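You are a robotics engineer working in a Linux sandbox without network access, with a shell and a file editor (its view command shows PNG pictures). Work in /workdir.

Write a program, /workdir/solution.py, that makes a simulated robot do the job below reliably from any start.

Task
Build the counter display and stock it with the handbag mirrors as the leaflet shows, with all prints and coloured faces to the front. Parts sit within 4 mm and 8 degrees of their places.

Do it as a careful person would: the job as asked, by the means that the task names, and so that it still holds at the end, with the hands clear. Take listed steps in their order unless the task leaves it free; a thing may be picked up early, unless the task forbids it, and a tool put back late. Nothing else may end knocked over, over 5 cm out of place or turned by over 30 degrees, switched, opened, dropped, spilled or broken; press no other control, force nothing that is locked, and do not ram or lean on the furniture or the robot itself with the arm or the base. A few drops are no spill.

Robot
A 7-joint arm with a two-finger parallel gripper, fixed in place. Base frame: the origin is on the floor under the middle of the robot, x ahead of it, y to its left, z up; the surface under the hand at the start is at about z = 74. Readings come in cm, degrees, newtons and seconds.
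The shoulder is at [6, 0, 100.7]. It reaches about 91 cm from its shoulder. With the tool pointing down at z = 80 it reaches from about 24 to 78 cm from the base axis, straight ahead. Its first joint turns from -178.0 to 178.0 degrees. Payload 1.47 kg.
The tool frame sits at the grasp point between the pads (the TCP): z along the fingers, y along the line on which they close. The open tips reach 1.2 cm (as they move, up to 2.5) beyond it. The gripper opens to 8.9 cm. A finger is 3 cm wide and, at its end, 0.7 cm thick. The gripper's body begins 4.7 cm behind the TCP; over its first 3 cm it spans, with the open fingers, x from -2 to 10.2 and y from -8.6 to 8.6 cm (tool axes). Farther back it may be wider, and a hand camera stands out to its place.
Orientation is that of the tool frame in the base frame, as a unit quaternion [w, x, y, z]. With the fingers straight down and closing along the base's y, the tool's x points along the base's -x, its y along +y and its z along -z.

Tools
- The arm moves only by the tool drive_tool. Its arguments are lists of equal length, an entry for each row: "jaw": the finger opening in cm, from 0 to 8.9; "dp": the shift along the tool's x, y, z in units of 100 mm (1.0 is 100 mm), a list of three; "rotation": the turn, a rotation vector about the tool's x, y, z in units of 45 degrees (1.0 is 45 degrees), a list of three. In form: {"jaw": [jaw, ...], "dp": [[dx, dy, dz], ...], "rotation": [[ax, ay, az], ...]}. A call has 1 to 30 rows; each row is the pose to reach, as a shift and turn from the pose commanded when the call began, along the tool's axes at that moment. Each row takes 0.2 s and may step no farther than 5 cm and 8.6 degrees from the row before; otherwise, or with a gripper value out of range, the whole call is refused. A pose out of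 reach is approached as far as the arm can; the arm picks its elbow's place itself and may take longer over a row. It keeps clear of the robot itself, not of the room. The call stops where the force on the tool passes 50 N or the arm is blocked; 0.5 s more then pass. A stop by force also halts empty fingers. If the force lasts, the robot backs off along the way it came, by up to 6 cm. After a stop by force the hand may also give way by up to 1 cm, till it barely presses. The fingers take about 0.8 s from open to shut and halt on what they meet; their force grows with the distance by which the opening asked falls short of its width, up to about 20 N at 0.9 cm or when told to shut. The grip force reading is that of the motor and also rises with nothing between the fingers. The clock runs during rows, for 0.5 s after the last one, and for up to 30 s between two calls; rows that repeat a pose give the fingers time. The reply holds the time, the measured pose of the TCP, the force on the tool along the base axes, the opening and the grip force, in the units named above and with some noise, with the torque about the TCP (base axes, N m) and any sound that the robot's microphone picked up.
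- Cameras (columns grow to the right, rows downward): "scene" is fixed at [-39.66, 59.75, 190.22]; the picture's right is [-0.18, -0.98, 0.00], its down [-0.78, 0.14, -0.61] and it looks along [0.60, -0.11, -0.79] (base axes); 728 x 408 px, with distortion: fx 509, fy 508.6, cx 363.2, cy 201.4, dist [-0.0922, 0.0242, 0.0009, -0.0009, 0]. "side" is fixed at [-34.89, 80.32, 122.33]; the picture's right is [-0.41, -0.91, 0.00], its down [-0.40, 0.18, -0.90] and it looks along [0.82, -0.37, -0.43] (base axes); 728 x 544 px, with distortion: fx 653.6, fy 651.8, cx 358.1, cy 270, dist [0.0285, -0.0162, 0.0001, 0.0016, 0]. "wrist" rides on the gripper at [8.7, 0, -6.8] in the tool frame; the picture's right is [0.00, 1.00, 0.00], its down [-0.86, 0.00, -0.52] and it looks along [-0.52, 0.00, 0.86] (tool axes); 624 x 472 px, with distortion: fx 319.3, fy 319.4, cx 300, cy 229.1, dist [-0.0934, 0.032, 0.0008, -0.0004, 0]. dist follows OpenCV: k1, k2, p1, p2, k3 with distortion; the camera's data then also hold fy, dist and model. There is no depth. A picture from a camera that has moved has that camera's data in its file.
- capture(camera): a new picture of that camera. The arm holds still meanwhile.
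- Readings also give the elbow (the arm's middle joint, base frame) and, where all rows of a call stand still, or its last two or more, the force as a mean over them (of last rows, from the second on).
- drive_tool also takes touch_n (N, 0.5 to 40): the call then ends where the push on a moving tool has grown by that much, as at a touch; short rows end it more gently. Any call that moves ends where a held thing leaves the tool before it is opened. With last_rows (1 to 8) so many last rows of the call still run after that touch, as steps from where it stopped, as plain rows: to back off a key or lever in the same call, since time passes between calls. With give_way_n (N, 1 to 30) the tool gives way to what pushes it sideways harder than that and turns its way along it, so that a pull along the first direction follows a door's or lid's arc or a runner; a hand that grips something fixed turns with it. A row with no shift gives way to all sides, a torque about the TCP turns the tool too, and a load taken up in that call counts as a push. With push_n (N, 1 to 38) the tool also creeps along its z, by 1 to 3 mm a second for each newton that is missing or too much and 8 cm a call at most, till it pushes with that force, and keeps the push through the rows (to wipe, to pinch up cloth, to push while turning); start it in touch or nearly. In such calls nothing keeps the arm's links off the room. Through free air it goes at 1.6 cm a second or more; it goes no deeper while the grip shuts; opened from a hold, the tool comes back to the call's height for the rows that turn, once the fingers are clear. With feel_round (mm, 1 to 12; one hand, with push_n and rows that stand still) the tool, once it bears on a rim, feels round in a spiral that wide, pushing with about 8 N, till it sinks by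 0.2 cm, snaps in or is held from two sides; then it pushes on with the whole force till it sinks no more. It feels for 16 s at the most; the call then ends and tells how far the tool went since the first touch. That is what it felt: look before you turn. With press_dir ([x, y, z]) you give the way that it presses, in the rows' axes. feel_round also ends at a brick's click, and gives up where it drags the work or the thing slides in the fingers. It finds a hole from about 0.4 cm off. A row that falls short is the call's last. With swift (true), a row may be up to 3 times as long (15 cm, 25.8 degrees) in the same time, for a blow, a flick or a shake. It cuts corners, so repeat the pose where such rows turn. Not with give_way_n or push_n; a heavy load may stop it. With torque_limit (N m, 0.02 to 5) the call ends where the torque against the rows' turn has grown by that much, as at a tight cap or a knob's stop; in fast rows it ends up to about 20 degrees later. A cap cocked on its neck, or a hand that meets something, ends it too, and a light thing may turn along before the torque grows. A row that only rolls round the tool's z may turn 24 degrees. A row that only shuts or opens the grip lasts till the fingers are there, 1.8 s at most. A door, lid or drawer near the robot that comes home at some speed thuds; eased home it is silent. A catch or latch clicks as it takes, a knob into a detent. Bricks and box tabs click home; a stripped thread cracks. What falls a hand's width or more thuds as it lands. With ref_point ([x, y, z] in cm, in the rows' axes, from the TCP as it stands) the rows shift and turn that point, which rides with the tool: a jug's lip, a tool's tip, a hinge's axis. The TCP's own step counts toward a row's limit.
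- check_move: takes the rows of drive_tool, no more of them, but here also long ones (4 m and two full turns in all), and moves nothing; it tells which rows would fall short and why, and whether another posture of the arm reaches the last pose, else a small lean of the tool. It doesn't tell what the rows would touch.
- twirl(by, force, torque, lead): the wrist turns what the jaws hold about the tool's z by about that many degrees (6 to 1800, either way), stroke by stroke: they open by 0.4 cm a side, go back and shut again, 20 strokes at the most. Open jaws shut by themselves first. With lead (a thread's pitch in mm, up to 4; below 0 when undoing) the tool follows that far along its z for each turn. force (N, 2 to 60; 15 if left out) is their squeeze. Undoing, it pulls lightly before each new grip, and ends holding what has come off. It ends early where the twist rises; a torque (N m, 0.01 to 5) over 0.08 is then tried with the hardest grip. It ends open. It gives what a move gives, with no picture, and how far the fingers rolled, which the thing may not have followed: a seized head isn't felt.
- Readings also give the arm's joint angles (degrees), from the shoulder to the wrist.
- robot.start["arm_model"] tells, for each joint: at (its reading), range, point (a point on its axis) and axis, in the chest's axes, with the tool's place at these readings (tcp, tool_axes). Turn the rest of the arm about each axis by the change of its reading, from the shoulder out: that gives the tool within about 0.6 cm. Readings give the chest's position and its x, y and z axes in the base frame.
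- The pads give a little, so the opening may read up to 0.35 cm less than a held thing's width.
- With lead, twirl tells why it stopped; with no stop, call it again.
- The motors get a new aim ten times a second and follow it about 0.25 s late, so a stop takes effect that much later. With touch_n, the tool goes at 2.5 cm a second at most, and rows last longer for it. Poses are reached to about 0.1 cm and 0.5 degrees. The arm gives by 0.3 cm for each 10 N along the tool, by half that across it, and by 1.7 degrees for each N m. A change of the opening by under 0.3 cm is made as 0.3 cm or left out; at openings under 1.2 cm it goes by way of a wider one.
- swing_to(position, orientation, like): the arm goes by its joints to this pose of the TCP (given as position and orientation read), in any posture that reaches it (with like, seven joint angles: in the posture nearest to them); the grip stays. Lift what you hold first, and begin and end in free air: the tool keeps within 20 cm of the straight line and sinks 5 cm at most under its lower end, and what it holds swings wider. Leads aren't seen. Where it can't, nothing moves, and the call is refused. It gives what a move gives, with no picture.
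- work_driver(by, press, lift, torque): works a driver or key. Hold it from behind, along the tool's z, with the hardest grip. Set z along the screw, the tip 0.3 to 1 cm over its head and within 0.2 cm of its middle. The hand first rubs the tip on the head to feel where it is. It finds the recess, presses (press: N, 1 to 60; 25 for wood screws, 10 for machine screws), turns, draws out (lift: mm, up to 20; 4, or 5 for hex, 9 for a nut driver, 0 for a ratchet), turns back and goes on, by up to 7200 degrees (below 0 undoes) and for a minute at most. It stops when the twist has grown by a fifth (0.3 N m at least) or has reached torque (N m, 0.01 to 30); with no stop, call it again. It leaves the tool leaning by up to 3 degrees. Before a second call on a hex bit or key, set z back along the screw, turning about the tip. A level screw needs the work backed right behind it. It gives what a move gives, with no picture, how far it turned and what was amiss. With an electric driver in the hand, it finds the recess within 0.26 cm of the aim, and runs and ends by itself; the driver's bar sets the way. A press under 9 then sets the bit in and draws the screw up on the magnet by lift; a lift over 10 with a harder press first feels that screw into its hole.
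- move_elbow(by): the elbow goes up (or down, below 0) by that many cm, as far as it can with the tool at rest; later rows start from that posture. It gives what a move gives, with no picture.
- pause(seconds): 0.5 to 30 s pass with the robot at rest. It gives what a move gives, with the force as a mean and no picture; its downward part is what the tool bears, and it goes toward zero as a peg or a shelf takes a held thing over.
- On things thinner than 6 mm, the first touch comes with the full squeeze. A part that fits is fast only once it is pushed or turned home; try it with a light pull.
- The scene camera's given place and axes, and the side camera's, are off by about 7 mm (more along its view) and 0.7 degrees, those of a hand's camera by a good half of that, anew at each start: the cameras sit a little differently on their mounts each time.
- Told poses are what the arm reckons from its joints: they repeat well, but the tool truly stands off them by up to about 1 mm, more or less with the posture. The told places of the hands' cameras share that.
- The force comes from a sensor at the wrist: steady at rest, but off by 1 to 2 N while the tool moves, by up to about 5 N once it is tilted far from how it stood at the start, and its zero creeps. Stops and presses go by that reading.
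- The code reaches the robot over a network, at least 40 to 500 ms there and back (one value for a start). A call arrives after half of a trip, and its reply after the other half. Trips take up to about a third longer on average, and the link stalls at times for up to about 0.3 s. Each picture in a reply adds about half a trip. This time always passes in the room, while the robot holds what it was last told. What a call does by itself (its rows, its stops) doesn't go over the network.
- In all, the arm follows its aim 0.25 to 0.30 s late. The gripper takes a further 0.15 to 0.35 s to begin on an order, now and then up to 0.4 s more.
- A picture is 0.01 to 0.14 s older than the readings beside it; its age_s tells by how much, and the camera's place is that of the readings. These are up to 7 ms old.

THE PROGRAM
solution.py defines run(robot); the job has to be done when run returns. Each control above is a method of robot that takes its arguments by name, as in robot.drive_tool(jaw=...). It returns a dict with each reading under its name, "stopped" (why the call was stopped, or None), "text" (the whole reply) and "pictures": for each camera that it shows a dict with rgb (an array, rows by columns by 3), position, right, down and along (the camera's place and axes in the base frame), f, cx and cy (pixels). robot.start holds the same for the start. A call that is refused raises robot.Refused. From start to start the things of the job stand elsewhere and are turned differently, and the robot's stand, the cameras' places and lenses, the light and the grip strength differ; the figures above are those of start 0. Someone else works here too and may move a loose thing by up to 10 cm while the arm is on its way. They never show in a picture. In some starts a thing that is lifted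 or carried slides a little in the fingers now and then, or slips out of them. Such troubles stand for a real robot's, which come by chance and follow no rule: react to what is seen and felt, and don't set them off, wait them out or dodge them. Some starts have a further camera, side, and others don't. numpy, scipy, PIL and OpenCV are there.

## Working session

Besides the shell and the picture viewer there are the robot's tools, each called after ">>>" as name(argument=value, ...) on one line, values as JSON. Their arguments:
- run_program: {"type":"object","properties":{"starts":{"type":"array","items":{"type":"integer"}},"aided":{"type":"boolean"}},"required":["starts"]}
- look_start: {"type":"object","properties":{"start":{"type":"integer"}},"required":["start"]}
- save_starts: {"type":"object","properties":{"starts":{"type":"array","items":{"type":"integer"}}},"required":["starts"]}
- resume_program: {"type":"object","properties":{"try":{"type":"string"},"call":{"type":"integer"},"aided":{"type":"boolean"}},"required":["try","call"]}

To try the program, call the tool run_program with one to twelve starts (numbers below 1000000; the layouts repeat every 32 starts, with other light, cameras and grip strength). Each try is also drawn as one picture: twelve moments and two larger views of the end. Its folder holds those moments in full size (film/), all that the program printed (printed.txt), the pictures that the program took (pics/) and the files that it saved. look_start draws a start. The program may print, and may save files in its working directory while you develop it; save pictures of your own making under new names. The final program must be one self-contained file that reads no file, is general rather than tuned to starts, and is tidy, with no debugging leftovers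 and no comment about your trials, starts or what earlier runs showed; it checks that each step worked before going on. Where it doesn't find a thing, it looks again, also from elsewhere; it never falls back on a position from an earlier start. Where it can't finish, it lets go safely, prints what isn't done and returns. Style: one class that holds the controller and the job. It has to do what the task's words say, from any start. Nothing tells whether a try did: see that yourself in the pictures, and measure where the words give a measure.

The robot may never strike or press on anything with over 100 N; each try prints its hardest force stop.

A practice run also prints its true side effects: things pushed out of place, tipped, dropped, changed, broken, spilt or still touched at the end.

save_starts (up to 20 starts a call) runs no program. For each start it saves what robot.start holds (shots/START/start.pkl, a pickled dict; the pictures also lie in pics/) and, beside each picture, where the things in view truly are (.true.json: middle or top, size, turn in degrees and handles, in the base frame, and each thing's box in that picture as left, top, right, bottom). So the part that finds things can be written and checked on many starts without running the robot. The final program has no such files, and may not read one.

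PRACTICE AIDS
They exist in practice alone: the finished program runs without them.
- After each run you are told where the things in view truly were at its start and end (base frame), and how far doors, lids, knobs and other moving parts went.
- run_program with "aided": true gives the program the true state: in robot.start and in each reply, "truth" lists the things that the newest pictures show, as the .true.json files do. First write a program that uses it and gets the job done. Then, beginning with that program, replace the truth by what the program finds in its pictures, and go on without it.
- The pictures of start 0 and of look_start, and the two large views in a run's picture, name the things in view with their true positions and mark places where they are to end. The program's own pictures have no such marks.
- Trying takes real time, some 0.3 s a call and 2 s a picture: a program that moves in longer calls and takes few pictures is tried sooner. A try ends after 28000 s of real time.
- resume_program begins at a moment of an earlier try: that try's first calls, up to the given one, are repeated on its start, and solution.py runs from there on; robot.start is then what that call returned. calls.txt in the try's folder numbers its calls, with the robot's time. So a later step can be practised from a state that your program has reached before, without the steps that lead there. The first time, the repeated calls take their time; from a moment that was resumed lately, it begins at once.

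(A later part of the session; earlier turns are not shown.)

```bash
cd /workdir && sed -n 600,1180p dev/core.py
```

```text
        self.follow([self.aim])

    def clearance(self, poses, obstacles, gap=None, load=None):
        """Smallest gap between the obstacles and the hand, with its load, at these poses."""
        body = hand_boxes(self.gap if gap is None else gap)
        if load is None:
            load = [t.rel @ t.model.solid for t in self.riders(self.hand)]
        body = np.concatenate([body, *load])
        return gap_between((np.array(poses)[:, None] @ body).reshape(-1, 4, 4), obstacles)

    def link_clearance(self, postures, obstacles):
        boxes = []
        for joints in postures:
            points = self.forward(joints)[1]
            boxes += [beam(points[3], points[4], 6.5), beam(points[4], points[6], 5.0)]
        return gap_between(np.array(boxes), obstacles)

    def raised(self, pose, joints, height):
        """The pose lifted to a height, and drawn in or pushed out as far as the elbow's range needs."""
        if pose[2, 3] > height - 1:
            return pose, joints
        relief = unit((apply(pose, FLANGE) - self.shoulder) * [1, 1, 0]) * np.sign(joints[3] - 2.0)
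        for draw in range(0, 28, 3):
            lifted = frame(*relief * draw + [0, 0, height - pose[2, 3]]) @ pose
            found = self.inverse(lifted, joints)
            if found is not None and min(joints[3] - 0.05, 0.5) < found[3] < max(joints[3], 2.7):
                return lifted, found
        return None, None

    def rise(self):
        """Lift the hand off whatever it is close to."""
        if self.clearance([self.tool], self.obstacles()) < 4:
            pose = self.raised(self.aim, self.joints, self.aim[2, 3] + 6)[0]
            if pose is not None:
                self.glide(pose, 1.0)

    def route(self, goal, end, lift=True):
        """The lift-off pose, and the pose and joints over the goal, of the lowest clear swing."""
        obstacles, best = self.obstacles(), (0.0, None)
        ends = [min(1.5, self.clearance([p], obstacles) - 0.3) for p in (self.tool, goal)]
        for height in np.arange(4 * (min(self.tool[2, 3], goal[2, 3]) // 4), self.table + 56, 4.0):
            (start, first), (over, last) = self.raised(self.tool, self.joints, height * lift), self.raised(goal, end, height)
            if start is None or over is None:
                continue
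            if any(self.clearance(between(low, high, np.linspace(0, 1, 14)), obstacles) < need
                   for low, high, need in zip((self.tool, goal), (start, over), ends)):
                continue
            postures = np.linspace(first, last, 3 + int(np.abs((last - first) * SWEEP).max() / 0.03))
            room = min(self.clearance([self.forward(q)[0] for q in postures], obstacles),
                       self.link_clearance(postures[::3], obstacles) + 1)
            if room > 4.0:
                return start, over, last
            if room > best[0] + 0.5:
                best = room, (start, over, last)
        if best[1] is None:
            raise NoWay("there is no clear way")
        return best[1]

    def swing(self, goal, end):
        """Go by the joints, in legs short enough to stay close to the planned arc; False if stopped."""
        begin, done = self.joints, 0.0
        leg = 1 / (int(np.abs((end - begin) * SWEEP).max() / (65 * DEG)) + 1)
        while done < 0.999:
            joints = begin + (end - begin) * min(1, done + leg)
            pose = goal if done + leg > 0.999 else self.forward(joints)[0]
            x, y, z, w = Rotation.from_matrix(pose[:3, :3]).as_quat().tolist()
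            try:
                self.take_reply(self.robot.swing_to(position=pose[:3, 3].tolist(), orientation=[w, x, y, z],
                                                    like=(joints / DEG).tolist()))
            except self.robot.Refused:
                leg /= 2
                if leg < 0.03:
                    raise NoWay("the arm cannot swing that way") from None
                continue
            self.aim, done = self.tool if self.stopped else pose, done + leg
            self.check_grip()
            if self.stopped:
                return False
        return True

    def travel(self, goal):
        """Bring the hand to the goal, clear of everything that is known."""
        end = self.posture(goal)
        if end is None:
            raise NoWay("a pose is out of reach")
        obstacles, going = self.obstacles(), True
        need = min(2.0, self.clearance([self.tool, goal], obstacles) - 0.3)
        if np.abs(end - self.joints).max() > 35 * DEG or \
                self.clearance(between(self.tool, goal, np.linspace(0, 1, 20)), obstacles) < need:
            start, over, last = self.route(goal, end)
            while going and start is not self.tool:
                going = self.glide(start)
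                start, over, last = self.route(goal, end, lift=apart(self.tool, start)[0] < 1.0)
            going = going and self.swing(over, last)
        if not (going and self.glide(goal)) or apart(self.tool, goal)[0] > 1.0:
            raise Trouble(f"the arm did not arrive ({self.stopped})")

    # ------------------------------------------------------------ pictures and model fitting

    def view_from(self, picture, on_hand):
        told = np.eye(4)
        u, _, vt = np.linalg.svd(np.array([picture["right"], picture["down"], picture["along"]]).T)
        told[:3] = np.c_[u @ vt, picture["position"]]
        rgb = np.asarray(picture["rgb"])
        linear = cv2.GaussianBlur((rgb.astype(np.float32) / 255) ** 2.2, (0, 0), 0.65)
        return SimpleNamespace(
            rgb=rgb, linear=linear, told=told, on_hand=on_hand, tool=told @ inv(MOUNT) if on_hand else self.tool,
            gap=self.gap, focal=np.array([picture["f"], picture.get("fy", picture["f"])]),
            centre=np.array([picture["cx"], picture["cy"]]), dist=picture.get("dist", np.zeros(5)), maps=None)

    def snap(self, camera="wrist"):
        view = self.view_from(self.robot.capture(camera=camera)["pictures"][camera], camera == "wrist")
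        self.hand.rel = view.tool
        return view

    def camera(self, view):
        return view.told @ self.mount_error if view.on_hand else view.told

    def project(self, view, points, border=3):
        """Pixels of the points, and which of them are in the picture."""
        local = apply(inv(self.camera(view)), points)
        x, y = (local[..., k] / np.maximum(local[..., 2], 0.1) for k in (0, 1))
        k1, k2, p1, p2 = view.dist[:4]
        r = np.minimum(x * x + y * y, 4)
        gain = 1 + k1 * r + k2 * r * r
        pixels = np.stack([x * gain + 2 * p1 * x * y + p2 * (r + 2 * x * x),
                           y * gain + p1 * (r + 2 * y * y) + 2 * p2 * x * y], -1) * view.focal + view.centre
        size = np.array(view.rgb.shape[1::-1])
        return pixels, (local[..., 2] > 1) & ((pixels > border) & (pixels < size - 1 - border)).all(-1)

    def blockers(self, view, but=()):
        """Boxes that hide things in this view."""
        boxes = [view.tool @ grown(hand_boxes(view.gap)[:-2], 0.12)]
        for thing in self.known():
            if not any(thing is b for b in but):
                pose = view.tool @ thing.rel if thing.on is self.hand else self.pose(thing)
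                boxes.append(pose @ grown(thing.model.boxes, 0.08))
        return np.concatenate(boxes)

    def outline(self, view, edges, boxes):
        """The edge samples that the view shows: points, pixels, normals and pixel gradients."""
        camera = self.camera(view)
        points = edges[:, :3] + edges[:, 6:] * unit(np.cross(edges[:, 3:6], edges[:, :3] - camera[:3, 3]))
        pixels, shown = self.project(view, points, 5)
        along = self.project(view, points + 0.01 * edges[:, 3:6])[0] - pixels
        scale = 0.01 * view.focal[0] / np.linalg.norm(points - camera[:3, 3], axis=1)
        shown &= np.linalg.norm(along, axis=1) > 0.2 * scale
        shown[shown] = ~hidden(points[shown], camera[:3, 3], boxes)
        points, pixels, normals = points[shown], pixels[shown], unit(along[shown]) @ [[0, 1], [-1, 0]]
        trust = np.ones(len(points))
        if len(points):
            i, j = cKDTree(pixels).query_pairs(7, output_type="ndarray").T
            across = np.abs(((pixels[i] - pixels[j]) * normals[i]).sum(1))
            crowded = (np.abs((normals[i] * normals[j]).sum(1)) > 0.97) & (across > 0.5) & (across < 2.8)
            trust[np.r_[i[crowded], j[crowded]]] = 0.2
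        slope = np.stack([self.project(view, points + 0.01 * axis)[0] - pixels for axis in np.eye(3)], 2) / 0.01
        return SimpleNamespace(points=points, pixels=pixels, normals=normals, slope=slope, trust=trust)

    @staticmethod
    def pixel_motion(seen, axes):
        """Pixel shift of each sample per unit of shift and turn along the given frame's axes."""
        spin = np.cross(axes[:3, :3].T[None], (seen.points - axes[:3, 3])[:, None]).transpose(0, 2, 1)
        return np.concatenate([seen.slope @ axes[:3, :3], seen.slope @ spin], 2)

    @staticmethod
    def nearest_edges(view, seen, reach):
        """Offset (px) along each normal to the likeliest edge in the picture, and its strength, 0 to 1."""
        steps = np.arange(-np.ceil(reach) - 1, np.ceil(reach) + 1.1, 0.5)
        across = seen.pixels[:, None] + seen.normals[:, None] * steps[:, None]
        along = seen.normals[:, None] @ [[0, 1], [-1, 0]]
        profile = sum(cv2.remap(view.linear, (across + k * along).astype(np.float32), None, cv2.INTER_LINEAR,
                                borderMode=cv2.BORDER_REPLICATE) for k in (-2, -1, 0, 1, 2)) / 5
        rise = profile[:, 2:] - profile[:, :-2]
        contrast = 116 * np.linalg.norm(rise / (profile[:, 2:-2].max(1, keepdims=True) * 0.1 + profile[:, 1:-1] + 0.004) ** 0.545, axis=2)
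        rise, steps = np.linalg.norm(rise, axis=2), steps[1:-1]
        peak = (rise[:, 1:-1] >= rise[:, :-2]) & (rise[:, 1:-1] > rise[:, 2:])
        merit = peak * contrast[:, 1:-1] / (contrast[:, 1:-1] + 20) * np.exp(-(steps[1:-1] / reach) ** 2)
        rows, best = np.arange(len(merit)), merit.argmax(1) + 1
        before, top, after = (rise[rows, best + k] for k in (-1, 0, 1))
        offset = steps[best] + np.clip(0.25 * (before - after) / np.minimum(before - 2 * top + after, -1e-9), -0.5, 0.5)
        strength = contrast[rows, best] * (merit.max(1) > 0)
        return offset, strength ** 2 / (strength ** 2 + 25)

    @staticmethod
    def edge_layers(view, faint):
        """Edge strength, 0 to 1, for each of eight directions of the normal; and where it is at its crest."""
        image = cv2.GaussianBlur(view.rgb.astype(np.float32), (0, 0), 0.9)
        gx, gy = (cv2.Sobel(image, cv2.CV_32F, *d, scale=1 / 8) for d in ((1, 0), (0, 1)))
        xx, xy, yy = (gx * gx).sum(2), (gx * gy).sum(2), (gy * gy).sum(2)
        angle, power = np.arctan2(2 * xy, xx - yy), xx + yy
        layers = [power / (power + faint) * np.clip(np.cos(angle - k * np.pi / 4), 0, 1) ** 3 for k in range(8)]
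        return np.array(layers, np.float32), power > 0.55 * cv2.dilate(power, np.ones((3, 3)))

    def edge_maps(self, view):
        """Edge evidence for each direction, at three degrees of blur."""
        if view.maps is None:
            layers = self.edge_layers(view, 60)[0]
            view.maps = np.array([[cv2.GaussianBlur(layer, (0, 0), blur) - 0.7 * cv2.blur(layer, (31, 31)) for layer in layers]
                                  for blur in (4.0, 2.0, 0.8)], np.float16)
        return view.maps

    def best_shift(self, sights, spread):
        """Search the spread for the small motion that lays the samples on the most edges."""
        tracks = []
        for view, seen, motion in sights:
            pick = self.random.permutation(len(motion))[:160]
            layer = np.round(np.arctan2(*seen.normals[pick].T[::-1]) / (np.pi / 8)).astype(int) % 8
            tracks.append((self.edge_maps(view), layer, seen.pixels[pick], motion[pick], seen.trust[pick] ** 0.3))
        total = sum(track[4].sum() for track in tracks)
        shifts = np.r_[np.zeros((1, 6)), self.random.uniform(-2.2, 2.2, (4000, 6)) * spread]
        for level, keep, scatter in ((0, 60, 0.35), (1, 30, 0.18), (1, 15, 0.08), (2, 8, 0.04), (2, 1, 0)):
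            score = -0.004 * ((shifts / spread) ** 2).sum(1)
            for maps, layer, pixels, motion, trust in tracks:
                spots = np.clip(pixels[:, :, None] + motion @ shifts.T + 0.5, 0, np.array(maps.shape[:1:-1])[:, None] - 1).astype(int)
                score += trust @ maps[level, layer[:, None], spots[:, 1], spots[:, 0]].astype(np.float32) / total
            shifts = shifts[np.argsort(-score)[:keep]]
            best = shifts[0]
            shifts = np.r_[shifts, np.repeat(shifts, 1500 // keep, 0) + self.random.normal(0, scatter, (1500 // keep * keep, 6)) * spread]
        return best

    def fit(self, group, views, spread, axes=None, start=None, calibrate=False, hunt=True):
        """Fit group[0], with the other things of the group riding along, to the views.

        spread is the doubt in its pose (cm and degrees) along the axes, which are its own
        unless given; for a held thing, poses are in the tool frame. Returns the pose, the share
        of edges found, how many were in sight, and the doubt that remains.
        """
        thing, held = group[0], group[0].on is self.hand
        rels = [inv(self.pose(thing)) @ self.pose(t) for t in group]
        edges = np.vstack([moved(rel, t.model.edges) for rel, t in zip(rels, group)])
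        boxes = grown(np.concatenate([rel @ t.model.boxes for rel, t in zip(rels, group)]), -0.015)
        pose = prior = start if start is not None else thing.rel if held else self.pose(thing)
        axes = prior if axes is None else axes
        spread = np.array(spread, float) * [1, 1, 1, DEG, DEG, DEG]
        doubt = np.r_[spread, 0.4, 0.4, 0.7, 0.6 * DEG, 0.6 * DEG, 0.6 * DEG] if calibrate else spread
        others = [self.blockers(view, group) for view in views]

        def sights():
            for view, blockers in zip(views, others):
                origin = view.tool if held else np.eye(4)
                seen = self.outline(view, moved(origin @ pose, edges), np.concatenate([origin @ pose @ boxes, blockers]))
                if len(seen.points):
                    yield view, seen, self.pixel_motion(seen, origin @ axes)

        first = list(sights())
        if sum(len(motion) for _, _, motion in first) < 12:
            return SimpleNamespace(pose=pose, share=0.0, count=0, doubt=np.diag(spread ** 2))
        blur = max(np.percentile(np.linalg.norm(motion * spread, axis=(1, 2)), 80) for _, _, motion in first)
        if blur > 2.5 and hunt and not calibrate:
            pose = axes @ twist(self.best_shift(first, spread)) @ inv(axes) @ pose
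        for reach in (6, 5, 4, 3, 2, 2) if calibrate else (4, 3, 2, 1.6, 1.6):
            rows, offsets, weights, trust = [np.zeros((0, len(doubt)))], [[]], [[]], [[]]
            for view, seen, motion in sights():
                lead = np.zeros(seen.pixels.shape)
< truncated lines 255-342 >
....5, 2.5, 0), high + (2.5, 2.5, 0), (20000, 3))
            layers = 1 if high[2] - low[2] < 3 or colour == "white" else 4
            points[:, 2] = high[2] - 0.15 - self.random.integers(layers, size=len(points)) * (high[2] - low[2]) / 5
            riders = [rest @ inv(self.pose(thing)) @ self.pose(t) @ t.model.boxes for t in self.family(thing)[1:]]
            if riders:
                points = points[~hidden(points, np.array([0, 0, 500.0]), np.concatenate(riders))]
            beside = within(points, grown(boxes, 2.0)) & ~within(points, grown(boxes, 0.7))
            cues.append((colour, points[within(points, boxes)][:90], points[beside][:90]))
        return cues

    def colour_map(self, views, colour, grid, heights):
        """For each height over the counter, how much of the colour the views show above the grid's points."""
        sums = {z: np.zeros((2, *grid.shape[:2]), np.float32) for z in heights}
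        coarse, index = grid[::4, ::4], np.dstack(np.indices(grid.shape[:2], np.float32)[::-1] / 4)
        for view in views:
            match = likeness(log_colour(view.linear) - self.counter, colour)
            image = np.dstack([match, np.ones(match.shape)]).astype(np.float32)
            for outline in self.project(view, corners(view.tool @ grown(hand_boxes(view.gap)[:10], 0.2)))[0]:
                cv2.fillConvexPoly(image, cv2.convexHull(outline.astype(np.int32)), (0, 0))
            for z, total in sums.items():
                pixels = self.project(view, np.dstack([coarse, np.full(coarse.shape[:2], self.table + z)]))[0]
                pixels = cv2.remap(pixels.astype(np.float32), index, None, cv2.INTER_LINEAR, borderMode=cv2.BORDER_REPLICATE)
                total += np.moveaxis(cv2.remap(image, pixels, None, cv2.INTER_LINEAR), 2, 0)
        return {z: match / (seen + 0.1) for z, (match, seen) in sums.items()}

    def propose(self, thing, views, rest, centre, radius, taken):
        """Poses near the centre, outside the taken boxes, at which the pictures have the thing's colours in its shape."""
        cues = self.cues(thing, rest)
        points = np.vstack([group for cue in cues for group in cue[1:]])
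        margin, size = int(2 * np.linalg.norm(points[:, :2], axis=1).max()) + 2, int(4 * radius)
        span = (np.arange(size + 2 * margin) - margin) / 2 - radius
        grid = np.stack(np.meshgrid(span + centre[0], span + centre[1], indexing="ij"), -1)
        probes = []
        for colour, inside, beside in cues:
            maps = self.colour_map(views, colour, grid, {*inside[:, 2], *beside[:, 2]})
            probes += [(maps[p[2]], sign / len(group) / len(cues)) for sign, group in ((1, inside), (-1, beside)) for p in group]
        best, best_yaw = np.zeros((2, size, size), np.float32)
        for yaw in range(0, 360, 5):
            score = np.zeros((size, size), np.float32)
            cells = np.round(2 * apply(turn("z", yaw), points)[:, :2]).astype(int) + margin
            for (i, j), (layer, weight) in zip(cells, probes):
                score += weight * layer[i:i + size, j:j + size]
            best_yaw[score > best] = yaw
            best = np.maximum(best, score)
        spots, found = grid[margin:-margin, margin:-margin], []
        best[np.abs(np.linalg.norm(spots - self.shoulder[:2], axis=2) - 60) > 42] = 0
        extent = np.maximum(np.abs(cues[0][1][:, :2]).max(0) * 0.6, 2.0)
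        while len(found) < 8 and best.max() > max(0.1, 0.6 * found[0][0] if found else 0):
            peak = np.unravel_index(best.argmax(), best.shape)
            place = frame(*spots[peak], self.table, best_yaw[peak])
            if gap_between(place @ rest @ thing.model.boxes, taken) > 0:
                found.append((best[peak], place @ rest))
            best[(np.abs((spots - spots[peak]) @ place[:2, :2]) < extent).all(2)] = 0
        return found

    def locate(self, thing, views):
        """Look for a thing that stands on the counter, away from all that is known; whether it was found.

        The base comes first, and gives a rough measure of the hand camera's place.
        """
        group, options = self.family(thing), []
        others = grown(self.obstacles(group + self.of_kind("sign rack") * (thing.kind == "header"))[:-1], -0.5)
        spread = (1.5 if thing.kind == "step" else 0.6, 0.6, 0.3 if thing.kind == "header" else 0.1, 0.3, 0.3, 2)
        for score, pose in self.propose(thing, views, np.eye(4), *WORKPLACE, others):
            for spin in (0, 180) if thing.kind in ("base", "parts rack", "sign rack") else (0,):
                thing.rel = pose @ turn("z", spin)
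                fit = self.fit(group, views, spread)
                options.append((fit.share * min(1, fit.count / 60), score, fit.pose))
        share, _, thing.rel = max(options, key=lambda o: o[0] + 0.5 * o[1], default=(0, 0, NOWHERE))
        if options and thing.kind == "base":
            fit = self.fit(group, views, (0.5, 0.5, 0.05, 0.1, 0.1, 1), calibrate=True)
            share, thing.rel = fit.share, fit.pose
        if share < 0.4:
            thing.rel = NOWHERE
        return share >= 0.4

    def calibrate(self, overview):
        """Measure the base, the counter's height and the hand camera's place from pictures all round the base."""
        middle = apply(self.pose(self.base), [0, 0, DECK])
        views = [self.look_at(middle, heading(middle - self.shoulder) + swing, pitch, 26)
                 for swing, pitch in ((-110, 60), (-170, 55), (100, 80), (30, 55))]
        views = [view for view in views if view is not None] + overview
        self.base.rel = self.fit([self.base], views, (0.4, 0.4, 0.3, 0.1, 0.1, 1), calibrate=True).pose
        fit = max((self.fit([self.base], views, (0.05, 0.05, 0.05, 0.1, 0.1, 0.2), start=self.base.rel @ turn("z", spin))
                   for spin in (0, 180)), key=lambda f: f.share)
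        self.base.rel = fit.pose
        fit = self.fit([self.base], views, (0.1, 0.1, 0.2, 0.1, 0.1, 0.3), calibrate=True)
        if fit.share < 0.6:
            raise Trouble("the base cannot be measured")
        self.base.rel, self.table = fit.pose, fit.pose[2, 3]

    def face_at(self, part, pose, views, names):
        """Which of the named tints the views show where the part's front would be in this pose; None if they miss it."""
        facing = [v for v in views if unit(self.camera(v)[:3, 3] - pose[:3, 3]) @ pose[:3, 1] < -0.2]
        colours = np.vstack([self.colours_at(v, apply(pose, FRONTS[part.kind]), [part]) for v in facing] + [np.zeros((0, 3))])
        if len(colours) < 12:
            return None
        tint, count = colours[:, 1:].mean(0), None if part.lost else 1
        return min(names, key=lambda name: np.linalg.norm((tint - TINTS[name][:count]) * (2, 1), axis=1).min())

    def read_front(self, part, views):
        """Turn the part's model the way it faces and give a mirror its colour; whether the views show that."""
        names = (*MIRRORS, "mirror") if part.kind in MIRRORS else (part.kind, "blank")
        for spin in (0, 180):
            face = self.face_at(part, self.pose(part) @ turn("z", spin), views, names)
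            if face == "blank":
                part.rel = part.rel @ turn("z", spin + 180)
                return True
            if face in MODELS:
                part.kind, part.model, part.rel = face, MODELS[face], part.rel @ turn("z", spin)
                return True
        return False

    def read_fronts(self, parts):
        """Look at the parts from either side till it is clear which way each of them faces."""
        target = np.mean([apply(self.pose(part), [0, 0, 2.5]) for part in parts], 0)
        normal = self.pose(parts[0])[:3, 1]
        azimuth = heading(normal * np.sign(normal @ (target - self.shoulder)))
        views = []
        for spin, pitch in ((0, 55), (180, 55), (30, 45), (150, 65)):
            view = self.look_at(target, azimuth + spin, pitch, 26)
            if view is not None:
                self.refresh(self.root(parts[0]), view)
                views.append(view)
                parts = [part for part in parts if not self.read_front(part, views)]
            if not parts:
                return
        raise Trouble(f"the front of a {parts[0].kind} is not to be seen")

    def take_stock(self, views, optional):
        """Find everything that the job needs in the views, and the cards that stand in the way."""
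        self.things, self.mount_error = [], np.eye(4)
        self.read_counter(views, np.array([55, 5]), 25)
        for kind in ("base", "leaflet", "plan", "parts rack", "mirror rack", "sign rack", "step", "step", "step", "header"):
            thing = self.add(kind, NOWHERE)
            for part, rel in CONTENTS.get(kind, ()):
                self.add(part, rel, thing)
            if not self.locate(thing, views) and kind not in optional:
                raise Trouble(f"the {kind} is not to be seen")
            if kind == "base":
                self.base = thing
                self.read_counter(views, thing.rel[:2, 3] + 4 * unit(thing.rel[:2, 3]), 20)
        self.things = [t for t in self.things if t.rel is not NOWHERE]
        self.calibrate(views)
        standing = [t for t in self.things if t.on is None]
        for thing in standing[1:]:
            thing.rel = self.fit(self.family(thing), views, (0.3, 0.3, 0.1, 0.2, 0.2, 0.7)).pose
        self.area = np.array([t.rel[:2, 3] for t in standing])
        header, rack = self.of_kind("header")[0], self.of_kind("sign rack")[0]
        if apart(self.pose(header), self.pose(rack) @ HEADER_SLOT)[0] < 1.2:
            header.on, header.rel = rack, HEADER_SLOT
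        for parts in (self.of_kind("ticket"), [header], self.of_kind(*MIRRORS)):
            self.read_fronts(parts)

    def survey(self):
        """Take stock of the counter, from other places each time that something is missed; whether that worked."""
        self.glide(frame(z=10) @ self.aim)
        for azimuths, radius, optional in ((range(-55, 96, 30), 47, ()), (range(-70, 111, 30), 40, ()),
                                           (range(-62, 104, 27), 52, ("leaflet", "plan"))):
            try:
                self.take_stock(self.overview(azimuths, radius), optional)
                return True
            except Trouble as trouble:
                print(f"Survey: {trouble}.")
        return False

    # ------------------------------------------------------------ keeping track

    def lose(self, thing, why):
        """Note that a thing has to be looked for; till then it counts as standing at or under its last place."""
        thing.rel = thing.last = self.pose(thing)
        if thing.on is self.hand:
            thing.rel = frame(z=min(0, self.table + 2 - apply(thing.last, thing.model.hull)[:, 2].min())) @ thing.last
        thing.on, thing.lost, thing.searches = None, True, 0
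        raise Trouble(f"the {thing.kind} {why}")

    def refresh(self, thing, view):
        """Update the place of a thing that rests on the counter, with all that it carries."""
        fit = self.fit(self.family(thing), [view], (0.25, 0.25, 0.06, 0.15, 0.15, 1.0), frame(*self.middle(thing)))
        if fit.count >= 40:
            if fit.share < thing.least_share:
                self.lose(thing, "is not where it was")
            thing.rel = fit.pose

    def refine(self, part, view):
        """Update the place of a part within the play of its seat; False if the view shows that it is not there."""
        fit = self.fit(self.family(part), [view], (0.08, 0.08, 0.03, 0.4, 0.4, 0.6))
        if fit.share > 0.45:
            self.put(part, fit.pose, part.on)
        return fit.count < 40 or fit.share >= part.least_share

    def track(self, thing, view, shaded=False):
        """Check that a thing is in its place, and update that; shaded by the fingers, it may be too faint to tell."""
        self.refresh(self.root(thing), view)
        if thing.on is not None and not self.refine(thing, view) and not shaded:
            self.lose(thing, "is not in its place")

    def check_hold(self, part, view):
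        """Measure how the part lies in the fingers: as it was gripped, slid down, or swung round."""
        pinch, lean = self.grip.pinch, heading(-self.tool[2, [2, 0]]) / 2
        down, twisting = pinch @ turn("y", lean), 4 if part.kind in MIRRORS else 0.5
        best = self.fit([part], [view], (0.02, 0.08, 0.015, 0.4, 0.2, 0.5), pinch, self.hold)
        sliding = (0.03 + 0.5 * abs(np.sin(lean * DEG)), 0.08, 0.45, 0.3 + 0.3 * twisting, 1.0, twisting)
        for spread, axes, drop in ((sliding, down, 0.6), ((0.3, 0.1, 0.3, 0.7, 9, 1.0), pinch, 0)):
            fit = self.fit([part], [view], spread, axes, axes @ frame(z=drop) @ inv(axes) @ self.hold)
            if fit.share > best.share + (0.05 if part.loose and best.share < 0.7 else 0.15):
                best = fit
            if best.share > 0.55 and not part.loose:
                break
        part.rel = best.pose
        return best.count < 40 or best.share > 0.35

    # ------------------------------------------------------------ looking for what is lost

    def new_edges(self, view, kind, blurs):
        """Edge maps without the edges that the hand and the known things account for; those on the cards count less."""
        known, printed = np.zeros((2, *view.rgb.shape[:2]), np.uint8)
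        for patch in self.project(view, corners(view.tool @ grown(hand_boxes(view.gap)[:10], 0.1)))[0]:
            cv2.fillConvexPoly(known, cv2.convexHull(patch.astype(np.int32)), 1)
        for thing in self.known():
            pose = view.tool @ thing.rel if thing.on is self.hand else self.pose(thing)
            boxes = np.concatenate([pose @ grown(thing.model.boxes, -0.015), self.blockers(view, [thing])])
            seen = self.outline(view, moved(pose, thing.model.edges), boxes)
            along = seen.normals @ [[0, 5], [-5, 0]]
            cv2.polylines(known, np.stack([seen.pixels - along, seen.pixels + along], 1).round().astype(np.int32), False, 1, 4)
            if thing.kind not in RESTS:
                face = np.mgrid[-1:1:30j, -1:0, -1:1:30j].reshape(3, -1).T
                pixels, shown = self.project(view, apply(pose @ thing.model.boxes[0], face), -60)
                if shown.any():
                    cv2.fillConvexPoly(printed, cv2.convexHull(pixels[shown].astype(np.int32)), 1)
        layers, crest = self.edge_layers(view, 25)
        layers *= (crest & (known == 0)) * (1 - 0.6 * printed)
        if kind == "post":
            layers *= 0.3 + 0.7 * cv2.dilate(likeness(log_colour(view.linear) - self.counter, "brass"), np.ones((7, 7)))
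        maps = np.empty((len(blurs), *layers.shape), np.float16)
        for (level, blur), (k, layer) in product(enumerate(blurs), enumerate(layers)):
            wide = cv2.dilate(layer, cv2.getStructuringElement(cv2.MORPH_ELLIPSE, (2 * blur - 1,) * 2))
            maps[level, k] = cv2.GaussianBlur(wide, (0, 0), 0.8 * blur) - 0.7 * cv2.blur(wide, (8 * blur + 21,) * 2)
        return maps
```

```bash
cd /workdir && sed -n 1180,1500p dev/core.py
```

```text
    def evidence(self, views, maps, edges, turns, places, balance):
        """How well the edges lie on the maps in each pose; balance discounts finds that all run one way."""
        scores = np.zeros(len(turns))
        for first in range(0, len(turns), 3000):
            some = slice(first, first + 3000)
            points, tangents = (edges[:, k:k + 3] @ turns[some].transpose(0, 2, 1) for k in (0, 3))
            points += places[some, None]
            for view, layers in zip(views, maps):
                camera = self.camera(view)
                normals = unit(np.cross(tangents, points - camera[:3, 3]))
                pixels, shown = self.project(view, points + edges[:, 6:] * normals)
                layer = np.round(np.arctan2(normals @ camera[:3, 1], normals @ camera[:3, 0]) / (np.pi / 8)).astype(int) % 8
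                spots = (pixels * shown[..., None] + 0.5).astype(int)
                found = (layers[layer, spots[..., 1], spots[..., 0]] * shown).astype(np.float32)
                scores[some] += found.mean(1) - balance * np.abs((found * np.exp(0.25j * np.pi * np.arange(8))[layer]).mean(1))
        return scores

    def tumbled(self, part, views, centre, radius):
        """Poses near the centre in which the part, lying or leaning anyhow, accounts for edges that nothing else does."""
        random, n = self.random, int(min(50000 + 8000 * radius, 300000))
        hull, edges = part.model.hull - part.model.middle, moved(frame(*-part.model.middle), part.model.edges)
        size = np.linalg.norm(hull, axis=1).max()
        turns = Rotation.from_rotvec(random.normal(size=(n, 3)) * random.choice([0, 0.15, 0.5], (n, 1)))
        turns = turns * Rotation.create_group("O")[random.integers(24, size=n)]
        turns = (Rotation.from_rotvec(random.uniform(0, 2 * np.pi, (n, 1)) * [0, 0, 1]) * turns).as_matrix()
        places = np.c_[centre[:2] + random.normal(0, radius / 2, (n, 2)), np.full(n, self.table)]
        toppled = slice(n // 3)
        falls = random.normal(0, (0.8, 0.8, 0.2), places[toppled].shape)
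        turns[toppled] = Rotation.from_rotvec(falls).as_matrix() @ part.rel[:3, :3]
        places[toppled, :2] = (places[toppled] + 2 * centre)[:, :2] / 3 + (radius > 4) * size / 2 * np.cross(falls, [0, 0, 1])[:, :2]
        feet = places + random.normal(0, size / 3, (n, 3))
        others = np.concatenate([self.pose(t) @ t.model.boxes for t in self.known() if t.on is not self.hand])
        for other, top in zip(others, corners(others)[..., 2].max(1)):
            feet[:, 2] = other[2, 3]
            borne = within(feet, other[None]) & (random.random(n) < (0.85 if top < self.table + 3 else 0.3))
            places[borne, 2] = np.maximum(places[borne, 2], top)
        places[:, 2] -= (turns[:, 2] @ hull.T).min(1)
        maps = [self.new_edges(view, part.kind, (round(1.3 * size), 3, 2, 1)) for view in views]
        for level, samples, keep, scatter in ((0, 30, 3000, 0.13 * size), (0, 50, 1500, 0.09 * size), (1, 50, 800, 0.35),
                                              (1, 60, 300, 0.25), (2, 80, 150, 0.15), (2, 100, 100, 0.1), (2, 100, 60, 0.06),
                                              (3, 150, 8, 0)):
            some = edges[random.permutation(len(edges))[:samples]]
            scores = self.evidence(views, [m[level] for m in maps], some, turns, places, 0.0 if part.kind == "post" else 0.7)
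            order = np.argsort(-scores)
            order = order[~within(places[order], others) & (places[order, 2] > self.table)]
            cells = np.c_[places / 1.2, turns[:, :, 1:].reshape(-1, 6) / 0.5].round()[order]
            order = order[np.sort(np.unique(cells, axis=0, return_index=True)[1])][:keep]
            turns, places = turns[order], places[order]
            if scatter:
                parents = np.repeat(np.arange(len(order)), 12000 // keep)
                noise = random.normal(0, scatter, (len(parents), 6))
                turns = np.r_[turns, turns[parents] @ Rotation.from_rotvec(noise[:, 3:] / levers(part.model)).as_matrix()]
                places = np.r_[places, places[parents] + noise[:, :3]]
        return [np.r_[np.c_[r, p - r @ part.model.middle], [[0, 0, 0, 1]]] for r, p in zip(turns, places)]

    def has_room(self, thing, pose):
        """Whether the thing can be there: neither sunk into the counter nor in the place of another."""
        others = [apply(self.pose(t), t.model.bulk) for t in self.known() if t is not thing]
        return apply(pose, thing.model.hull)[:, 2].min() > self.table - 1.2 and \
            np.linalg.norm(others - apply(pose, thing.model.bulk), axis=1).min() > 0.85

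    def fit_guess(self, thing, views, pose, spread, hunt=True):
        """Fit a thing from a guess at its pose; the fit's weight grows with the edges found."""
        fit = self.fit(self.family(thing), views, spread, frame(*apply(pose, thing.model.middle)), pose, hunt=hunt)
        if thing.kind == "post":
            colours = np.vstack([self.colours_at(view, apply(fit.pose, BRASS), [thing]) for view in views])
            fit.share += 0.35 * likeness(colours, "brass").sum() / (len(colours) + 1) - 0.11
        fit.share *= self.has_room(thing, fit.pose)
        fit.weight = (fit.share - 0.3) * np.sqrt(fit.count)
        return fit

    def polish(self, thing, views, pose, tries):
        """The best of several fits that start close to the pose."""
        middle, spread = frame(*thing.model.middle), (0.3, 0.3, 0.3, 8, 8, 8)
        best = self.fit_guess(thing, views, pose, spread, False)
        for _ in range(tries):
            nudge = twist(self.random.normal(0, np.r_[0.1, 0.1, 0.1, 0.25 / levers(thing.model)]))
            fit = self.fit_guess(thing, views, best.pose @ middle @ nudge @ inv(middle), spread, False)
            best = max(best, fit, key=lambda f: f.weight)
        return best

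    def settle(self, part, views, fit):
        """The fit of the part resting squarely on what is under it, if the views allow that; else the given fit."""
        pose, middle = fit.pose, apply(fit.pose, part.model.middle)
        rest = max(RESTS[part.kind], key=lambda r: r[2, :3] @ pose[2, :3])
        others = np.concatenate([self.pose(t) @ t.model.boxes for t in self.known() if t.on is None])
        tops = [top for other, top in zip(others, corners(others)[..., 2].max(1))
                if within(np.array([[*middle[:2], other[2, 3]]]), other[None])[0]]
        flat = frame(*middle[:2], max([self.table] + tops), heading(pose[:3, :3] @ rest[0, :3])) @ rest
        if apart(flat, pose)[1] < 12 and abs(apply(flat, part.model.middle)[2] - middle[2]) < 0.5:
            square = self.fit_guess(part, views, flat, (0.15, 0.15, 0.06, 0.1, 0.1, 2))
            if square.share > fit.share - 0.04:
                return square
        return fit

    def search(self, thing, views, centre, radius):
        """The best fit of a lost thing to the views: where it was, anywhere by its colours, or close by in any attitude."""
        guesses = [(pose, (0.2, 0.2, 0.15, 1, 1, 1)) for pose in (thing.rel, *thing.hints)]
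        taken = grown(self.obstacles([t for t in self.things if self.root(t).lost])[:-1], -0.5)
        for rest in RESTS[thing.kind]:
            proposals = self.propose(thing, views, rest, centre[:2], radius + 2, taken)[:3]
            guesses += [(pose, (0.8, 0.8, 0.1, 0.3, 0.3, 2)) for _, pose in proposals]
        if thing.kind in GRIPS:
            guesses += [(pose, (0.1, 0.1, 0.1, 1, 1, 1)) for pose in self.tumbled(thing, views, centre, radius)]
        return max((self.fit_guess(thing, views, *guess) for guess in guesses), key=lambda fit: fit.weight)

    def right_way_round(self, thing, views):
        """Of the thing's pose and its half turns, the fit that agrees best with edges, faces and how it stood before."""
        pivot = frame(*thing.model.bulk if thing.kind in ("post", *MIRRORS) else thing.model.middle)
        flips = [pivot @ turn(axis, 180) @ inv(pivot) for axis in ("zxy" if thing.kind in GRIPS else "z")]
        starts = [thing.rel @ flip @ frame(z=slide) for flip in [np.eye(4)] + flips
                  for slide in ((0, 3, -3) if thing.kind == "post" else (0,))]
        fits = [self.fit_guess(thing, views, pose, (0.2, 0.2, 0.2, 1.5, 1.5, 1.5)) for pose in starts]
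        fits = [self.polish(thing, views, fit.pose, 4) for fit in fits] if thing.kind in GRIPS else fits
        habit = 0.1 if thing.kind in ("ticket", "header", "mirror rack") else 0.01
        back = "mirror" if thing.kind in MIRRORS else "blank"

        def merit(fit):
            score = fit.weight / max(1, *(f.weight for f in fits))
            score += habit * (np.trace(fit.pose[:3, :3].T @ thing.last[:3, :3]) + fit.pose[2, 2])
            for pose, due in ((fit.pose, thing.kind), (fit.pose @ flips[0], back)) if thing.kind in FRONTS else ():
                face = self.face_at(thing, pose, views, (thing.kind, back))
                score += 0 if face is None else 0.3 if face == due else -0.3
            return score

        fit = max(fits, key=merit)
        if thing.kind in GRIPS:
            fit = self.polish(thing, views, fit.pose, 15)
            if thing.kind == "post":
                fit.pose = fit.pose @ turn("z", heading(fit.pose[2, :2]) - 90)
            fit = self.settle(thing, views, fit)
        return fit

    def find(self, thing):
        """Look for a lost thing near its last place, then from other sides and farther off; whether it was found."""
        centre, ghost = np.r_[apply(thing.last, thing.model.middle)[:2], self.table + 1], thing.rel
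        swing, thing.searches = 25 * thing.searches, thing.searches + 1
        sure, best = 0.45 if thing.kind == "mirror rack" else 0.62, None
        expected = thing.hints + [thing.last] * (not thing.loose)
        if not self.held:
            self.set_jaw(8.9)
        self.take_reply(self.robot.pause(seconds=2))
        for radius, distance in ((12, 32), (22, 42), (WORKPLACE[1], None)):
            if distance is None:
                views = self.overview(range(swing - 70, 100, 30))
            else:
                views = self.look_round(centre, distance, swing + 4 * (radius - 12))
            fit = self.search(thing, views, centre, radius)
            if fit.share > 0.35:
                thing.rel = fit.pose
                views = self.look_round(self.middle(thing), 18 + np.ptp(thing.model.hull, axis=0).max() / 2, swing - 30)
                thing.rel = self.search(thing, views, self.middle(thing), 3).pose
                fit = self.right_way_round(thing, views)
                if fit.count > 60 and fit.share > (best.share if best else sure - 0.06 - 0.04 * thing.searches):
                    best = fit
                thing.rel = best.pose if best else ghost
            if best and (best.share > sure or any(apart(best.pose, pose)[0] < 0.4 for pose in expected)):
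                break
        if best:
            self.take_as_found(thing, best.pose)
        else:
            thing.rel = NOWHERE if thing.kind in GRIPS else ghost
            print(f"The {thing.kind} is not to be found.")
        return best is not None

    def take_as_found(self, thing, pose):
        if apart(pose, thing.last)[0] < 0.3:
            thing.least_share *= 0.75
        thing.rel, thing.lost, thing.loose = pose, False, thing.kind in GRIPS

    # ------------------------------------------------------------ planning a move

    def seat_pose(self, seat):
        """Where the part is to stand, from the present places of the things that carry it."""
        poses = [self.pose(host.part) @ rel for host, rel in seat.hosts]
        if len(poses) == 1:
            return poses[0]
        left, right = (p[:3, 3] for p in poses)
        return frame(*(left + right) / 2, heading(right - left))

    def station(self, seat, spin, cost=0.0):
        """A place to set a part down; spin is the part's pose in the seat, give is how far the tips may seem to sink in."""
        return SimpleNamespace(name=seat.name, seat=seat, spin=spin, pose=self.seat_pose(seat) @ spin, wider=0.0, cost=cost,
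                               give=0.0 if seat.depth else 0.2)

    def stances(self, part):
        """Stations at which a part can be gripped; a header on the counter may be tipped by the fingers."""
        tips = (0, -26, -18, -10, 10, 18, 26) if part.kind == "header" and part.on is None and part.rel[2, 2] > 0.9 else (0,)
        spins = [frame(y=-0.6 * np.sign(tip)) @ turn("x", tip) @ frame(y=0.6 * np.sign(tip)) for tip in tips]
        give = part.loose * (0.2 + max(0, self.table - apply(self.pose(part), part.model.hull)[:, 2].min()))
        return [SimpleNamespace(name=id(part), seat=None, spin=spin, pose=self.pose(part) @ spin, wider=0.17 * abs(tip),
                                cost=bool(tip) + 0.05 * abs(tip), give=give) for tip, spin in zip(tips, spins)]

    def free_spots(self, part):
        """Name, place and bearer of the roomiest spots on the counter and, for a side, of the base's middle."""
        spots = [("deck", self.base.rel @ frame(z=DECK), self.base)] if part.kind == "side" else []
        points, obstacles = self.random.dirichlet(np.full(len(self.area), 0.25), 400) @ self.area, self.obstacles([part])[:-1]
        merit = np.array([gap_between(frame(*p, self.table) @ box(-1, 1, -1, 1, 0, 20)[None], obstacles, 14) for p in points])
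        merit -= 0.3 * np.maximum(np.abs(np.linalg.norm(points - self.shoulder[:2], axis=1) - 48) - 8, 0)
        for k in range(5):
            point = points[merit.argmax()]
            merit[np.linalg.norm(points - point, axis=1) < 7] = -np.inf
            spots.append((f"spot {k}", frame(*point, self.table), None))
        return spots

    def stopovers(self, part):
        """Stations at which a part can be left for a new grip: free slots of its rack, and free spots."""
        def seat(name, host, rel, depth):
            return SimpleNamespace(name=name, hosts=[(SimpleNamespace(part=host), rel)], depth=depth)

        stations, as_it_is = [], grounded(part.model, self.pose(part))
        for rack in self.of_kind(*CONTENTS):
            for k, (kind, rel) in enumerate(CONTENTS[rack.kind]):
                if GRIPS[kind] is GRIPS[part.kind] and not rack.lost and \
                        gap_between(rack.rel @ rel @ part.model.solid, self.obstacles([part, rack])[:-1]) > 0.2:
                    slot = seat(f"slot {k}", rack, rel, rack.model.hull[:, 2].max() - apply(rel, part.model.hull)[:, 2].min())
                    stations += [self.station(slot, turn("z", a), 1.0) for a in SYMMETRY.get(part.kind, (0, 180))]
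        for name, place, under in self.free_spots(part):
            ground, obstacles = seat(name, None, place, 0.0), self.obstacles([part, under])[:-1]
            for rest, yaw in product([*RESTS[part.kind], as_it_is], range(0, 360, 30)):
                extent = np.ptp(apply(rest, part.model.hull), axis=0)
                station = self.station(ground, turn("z", yaw) @ rest, 10 if rest is as_it_is else 0.5 * extent[2] / extent[:2].min())
                if gap_between(station.pose @ part.model.solid, obstacles) > 1.5:
                    stations.append(station)
        return stations

    def station_cost(self, part, station, grip, obstacles):
        """How hard it is to hold the part there with this grip, to come and go along the fingers, and to lift it."""
        tool, depth = station.pose @ grip.tool, DEPTH[part.kind]
        back, lifted, over = tool @ frame(z=-STANDOFF), frame(z=depth + 1.5) @ tool, frame(z=depth + 5) @ tool
        obstacles = frame(z=-station.give) @ obstacles
        room = min(self.clearance(between(tool, back, [0, 0.3, 0.6, 1]), obstacles, grip.opening + station.wider, []),
                   self.clearance([tool, lifted, frame(z=depth + 4) @ tool], obstacles, grip.width, []))
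        joints = self.posture(tool) if room > 0.02 else None
        if joints is None or any(self.inverse(pose, joints) is None for pose in (back, lifted)):
            return np.inf
        if self.link_clearance([joints], obstacles) < 0.5 or self.posture(back if station.seat is None else over) is None:
            return np.inf
        cost = 0.5 * self.strain(joints) + 0.25 / (room + 0.05) + 2 * max(0, 0.5 - room)
        if part.kind == "post" and station.seat is not None:
            cost += hidden(apply(station.pose, [[0, 0, depth + 0.3]]), (tool @ MOUNT)[:3, 3], obstacles)[0]
        return cost

    @staticmethod
    def cheapest_way(costs, handling, starts, goals, moves):
        """Total cost and (station, grip) pairs, two a move, from one of the first stations to one of the last."""
        count = len(costs)
        spent, ways, best = np.where(np.arange(count) < starts, 0, np.inf), [[]] * count, (np.inf, [])
        for _ in range(moves):
            taking = spent[:, None] + costs
            leaving = taking.min(0) + handling + costs
            sources, spent = taking.argmin(0), leaving.min(1)
            ways = [ways[sources[g]] + [(sources[g], g), (s, g)] for s, g in enumerate(leaving.argmin(1))]
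            goal = count - goals + spent[-goals:].argmin()
            best = min(best, (spent[goal], ways[goal]))
            spent = spent + 5
            spent[:starts] = spent[-goals:] = np.inf
        return best

    def plan_move(self, part, goals, stopovers=()):
        """The first move of the cheapest way to bring the part to one of the goals; or None.

        Each station's cost is guessed at first, and worked out only when it lies on the way that looks best.
        """
        grips, starts, obstacles = GRIPS[part.kind], self.stances(part), self.obstacles([part])
        stations = [*starts, *stopovers, *goals]
        poses = np.array([station.pose for station in stations])
        hands = [corners(grip.tool @ hand_boxes(grip.width)).reshape(-1, 3) for grip in grips]
        lowest = np.array([(poses[:, 2, :3] @ hand.T).min(1) for hand in hands]).T + [[s.pose[2, 3] + s.give] for s in stations]
        upward = poses[:, 2, :3] @ np.array([grip.tool[:3, 2] for grip in grips]).T
        rough = 5 * (1 + upward) + [[s.cost + self.setbacks[s.name, id(g)] for g in grips] for s in stations]
        rough[(upward > 0.1) | (lowest < self.table)] = np.inf
        costs, settled = rough + np.where(lowest < self.table + 0.4, 1.0, 0.15), np.zeros(rough.shape, bool)
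        if part is self.held:
            costs[0], settled[0] = [0 if grip is self.grip else np.inf for grip in grips], True
        handling = np.array([grip.cost for grip in grips])
        for _ in range(4000):
            total, way = self.cheapest_way(costs, handling, len(starts), len(goals), 4 if stopovers else 1)
            if total == np.inf:
                break
            unsettled = [pair for pair in way if not settled[pair]]
            if not unsettled:
                (start, g), (end, _) = way[:2]
                return SimpleNamespace(part=part, grip=grips[g], start=stations[start], end=stations[end], cost=total)
            for s, g in unsettled:
                costs[s, g], settled[s, g] = rough[s, g] + self.station_cost(part, stations[s], grips[g], obstacles), True
                if costs[s, g] == np.inf:
                    break
        return None

    def plan_for(self, seat):
        """The next move towards filling the seat: with the part in the hand, else with a loose one, else with any."""
        goals = [self.station(seat, turn("z", a)) for a in SYMMETRY.get(seat.kind, [0])]
        spare = [self.held] if self.held else self.spare(seat.kind)
        first = [part for part in spare if part.loose and self.setbacks[id(part), seat.name] < 4]
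        for parts in (first, [part for part in spare if not any(part is f for f in first)]):
            moves = [move for part in parts if (move := self.plan_move(part, goals))]
            if not any(move.cost < 10 for move in moves):
                moves += [move for part in parts if (move := self.plan_move(part, goals, self.stopovers(part)))]
            if moves:
                return min(moves, key=lambda move: move.cost)
        return None

    def plan_drag(self, part):
        """Tool pose at which the shut fingers rest on the part, and the shift that takes it best into the open; or None."""
        solid, obstacles = self.pose(part) @ part.model.solid, self.obstacles([part])
        walls = obstacles[corners(obstacles)[..., 2].max(1) > corners(solid)[..., 2].min() + 0.8]
        column = apply(self.pose(part), part.model.bulk) + np.outer(np.arange(10, -0.1, -0.05), [0, 0, 1])
        spot, fence = column[within(column, solid).argmax()], cv2.convexHull(self.area.astype(np.float32))

        def room(shift):
            return gap_between(frame(*shift) @ solid, walls, 5)

        def merit(shift):
            end = (spot + shift)[:2]
            astray = max(0, -cv2.pointPolygonTest(fence, end.tolist(), True))
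            awkward = max(0, abs(np.linalg.norm(end - self.shoulder[:2]) - 48) - 10)
            return room(shift) - 0.7 * astray - 0.4 * awkward - 0.05 * np.linalg.norm(shift)

        shifts = [apply(turn("z", a), [length, 0, 0]) for a in range(0, 360, 15) for length in (2.5, 5, 8, 12)]
```

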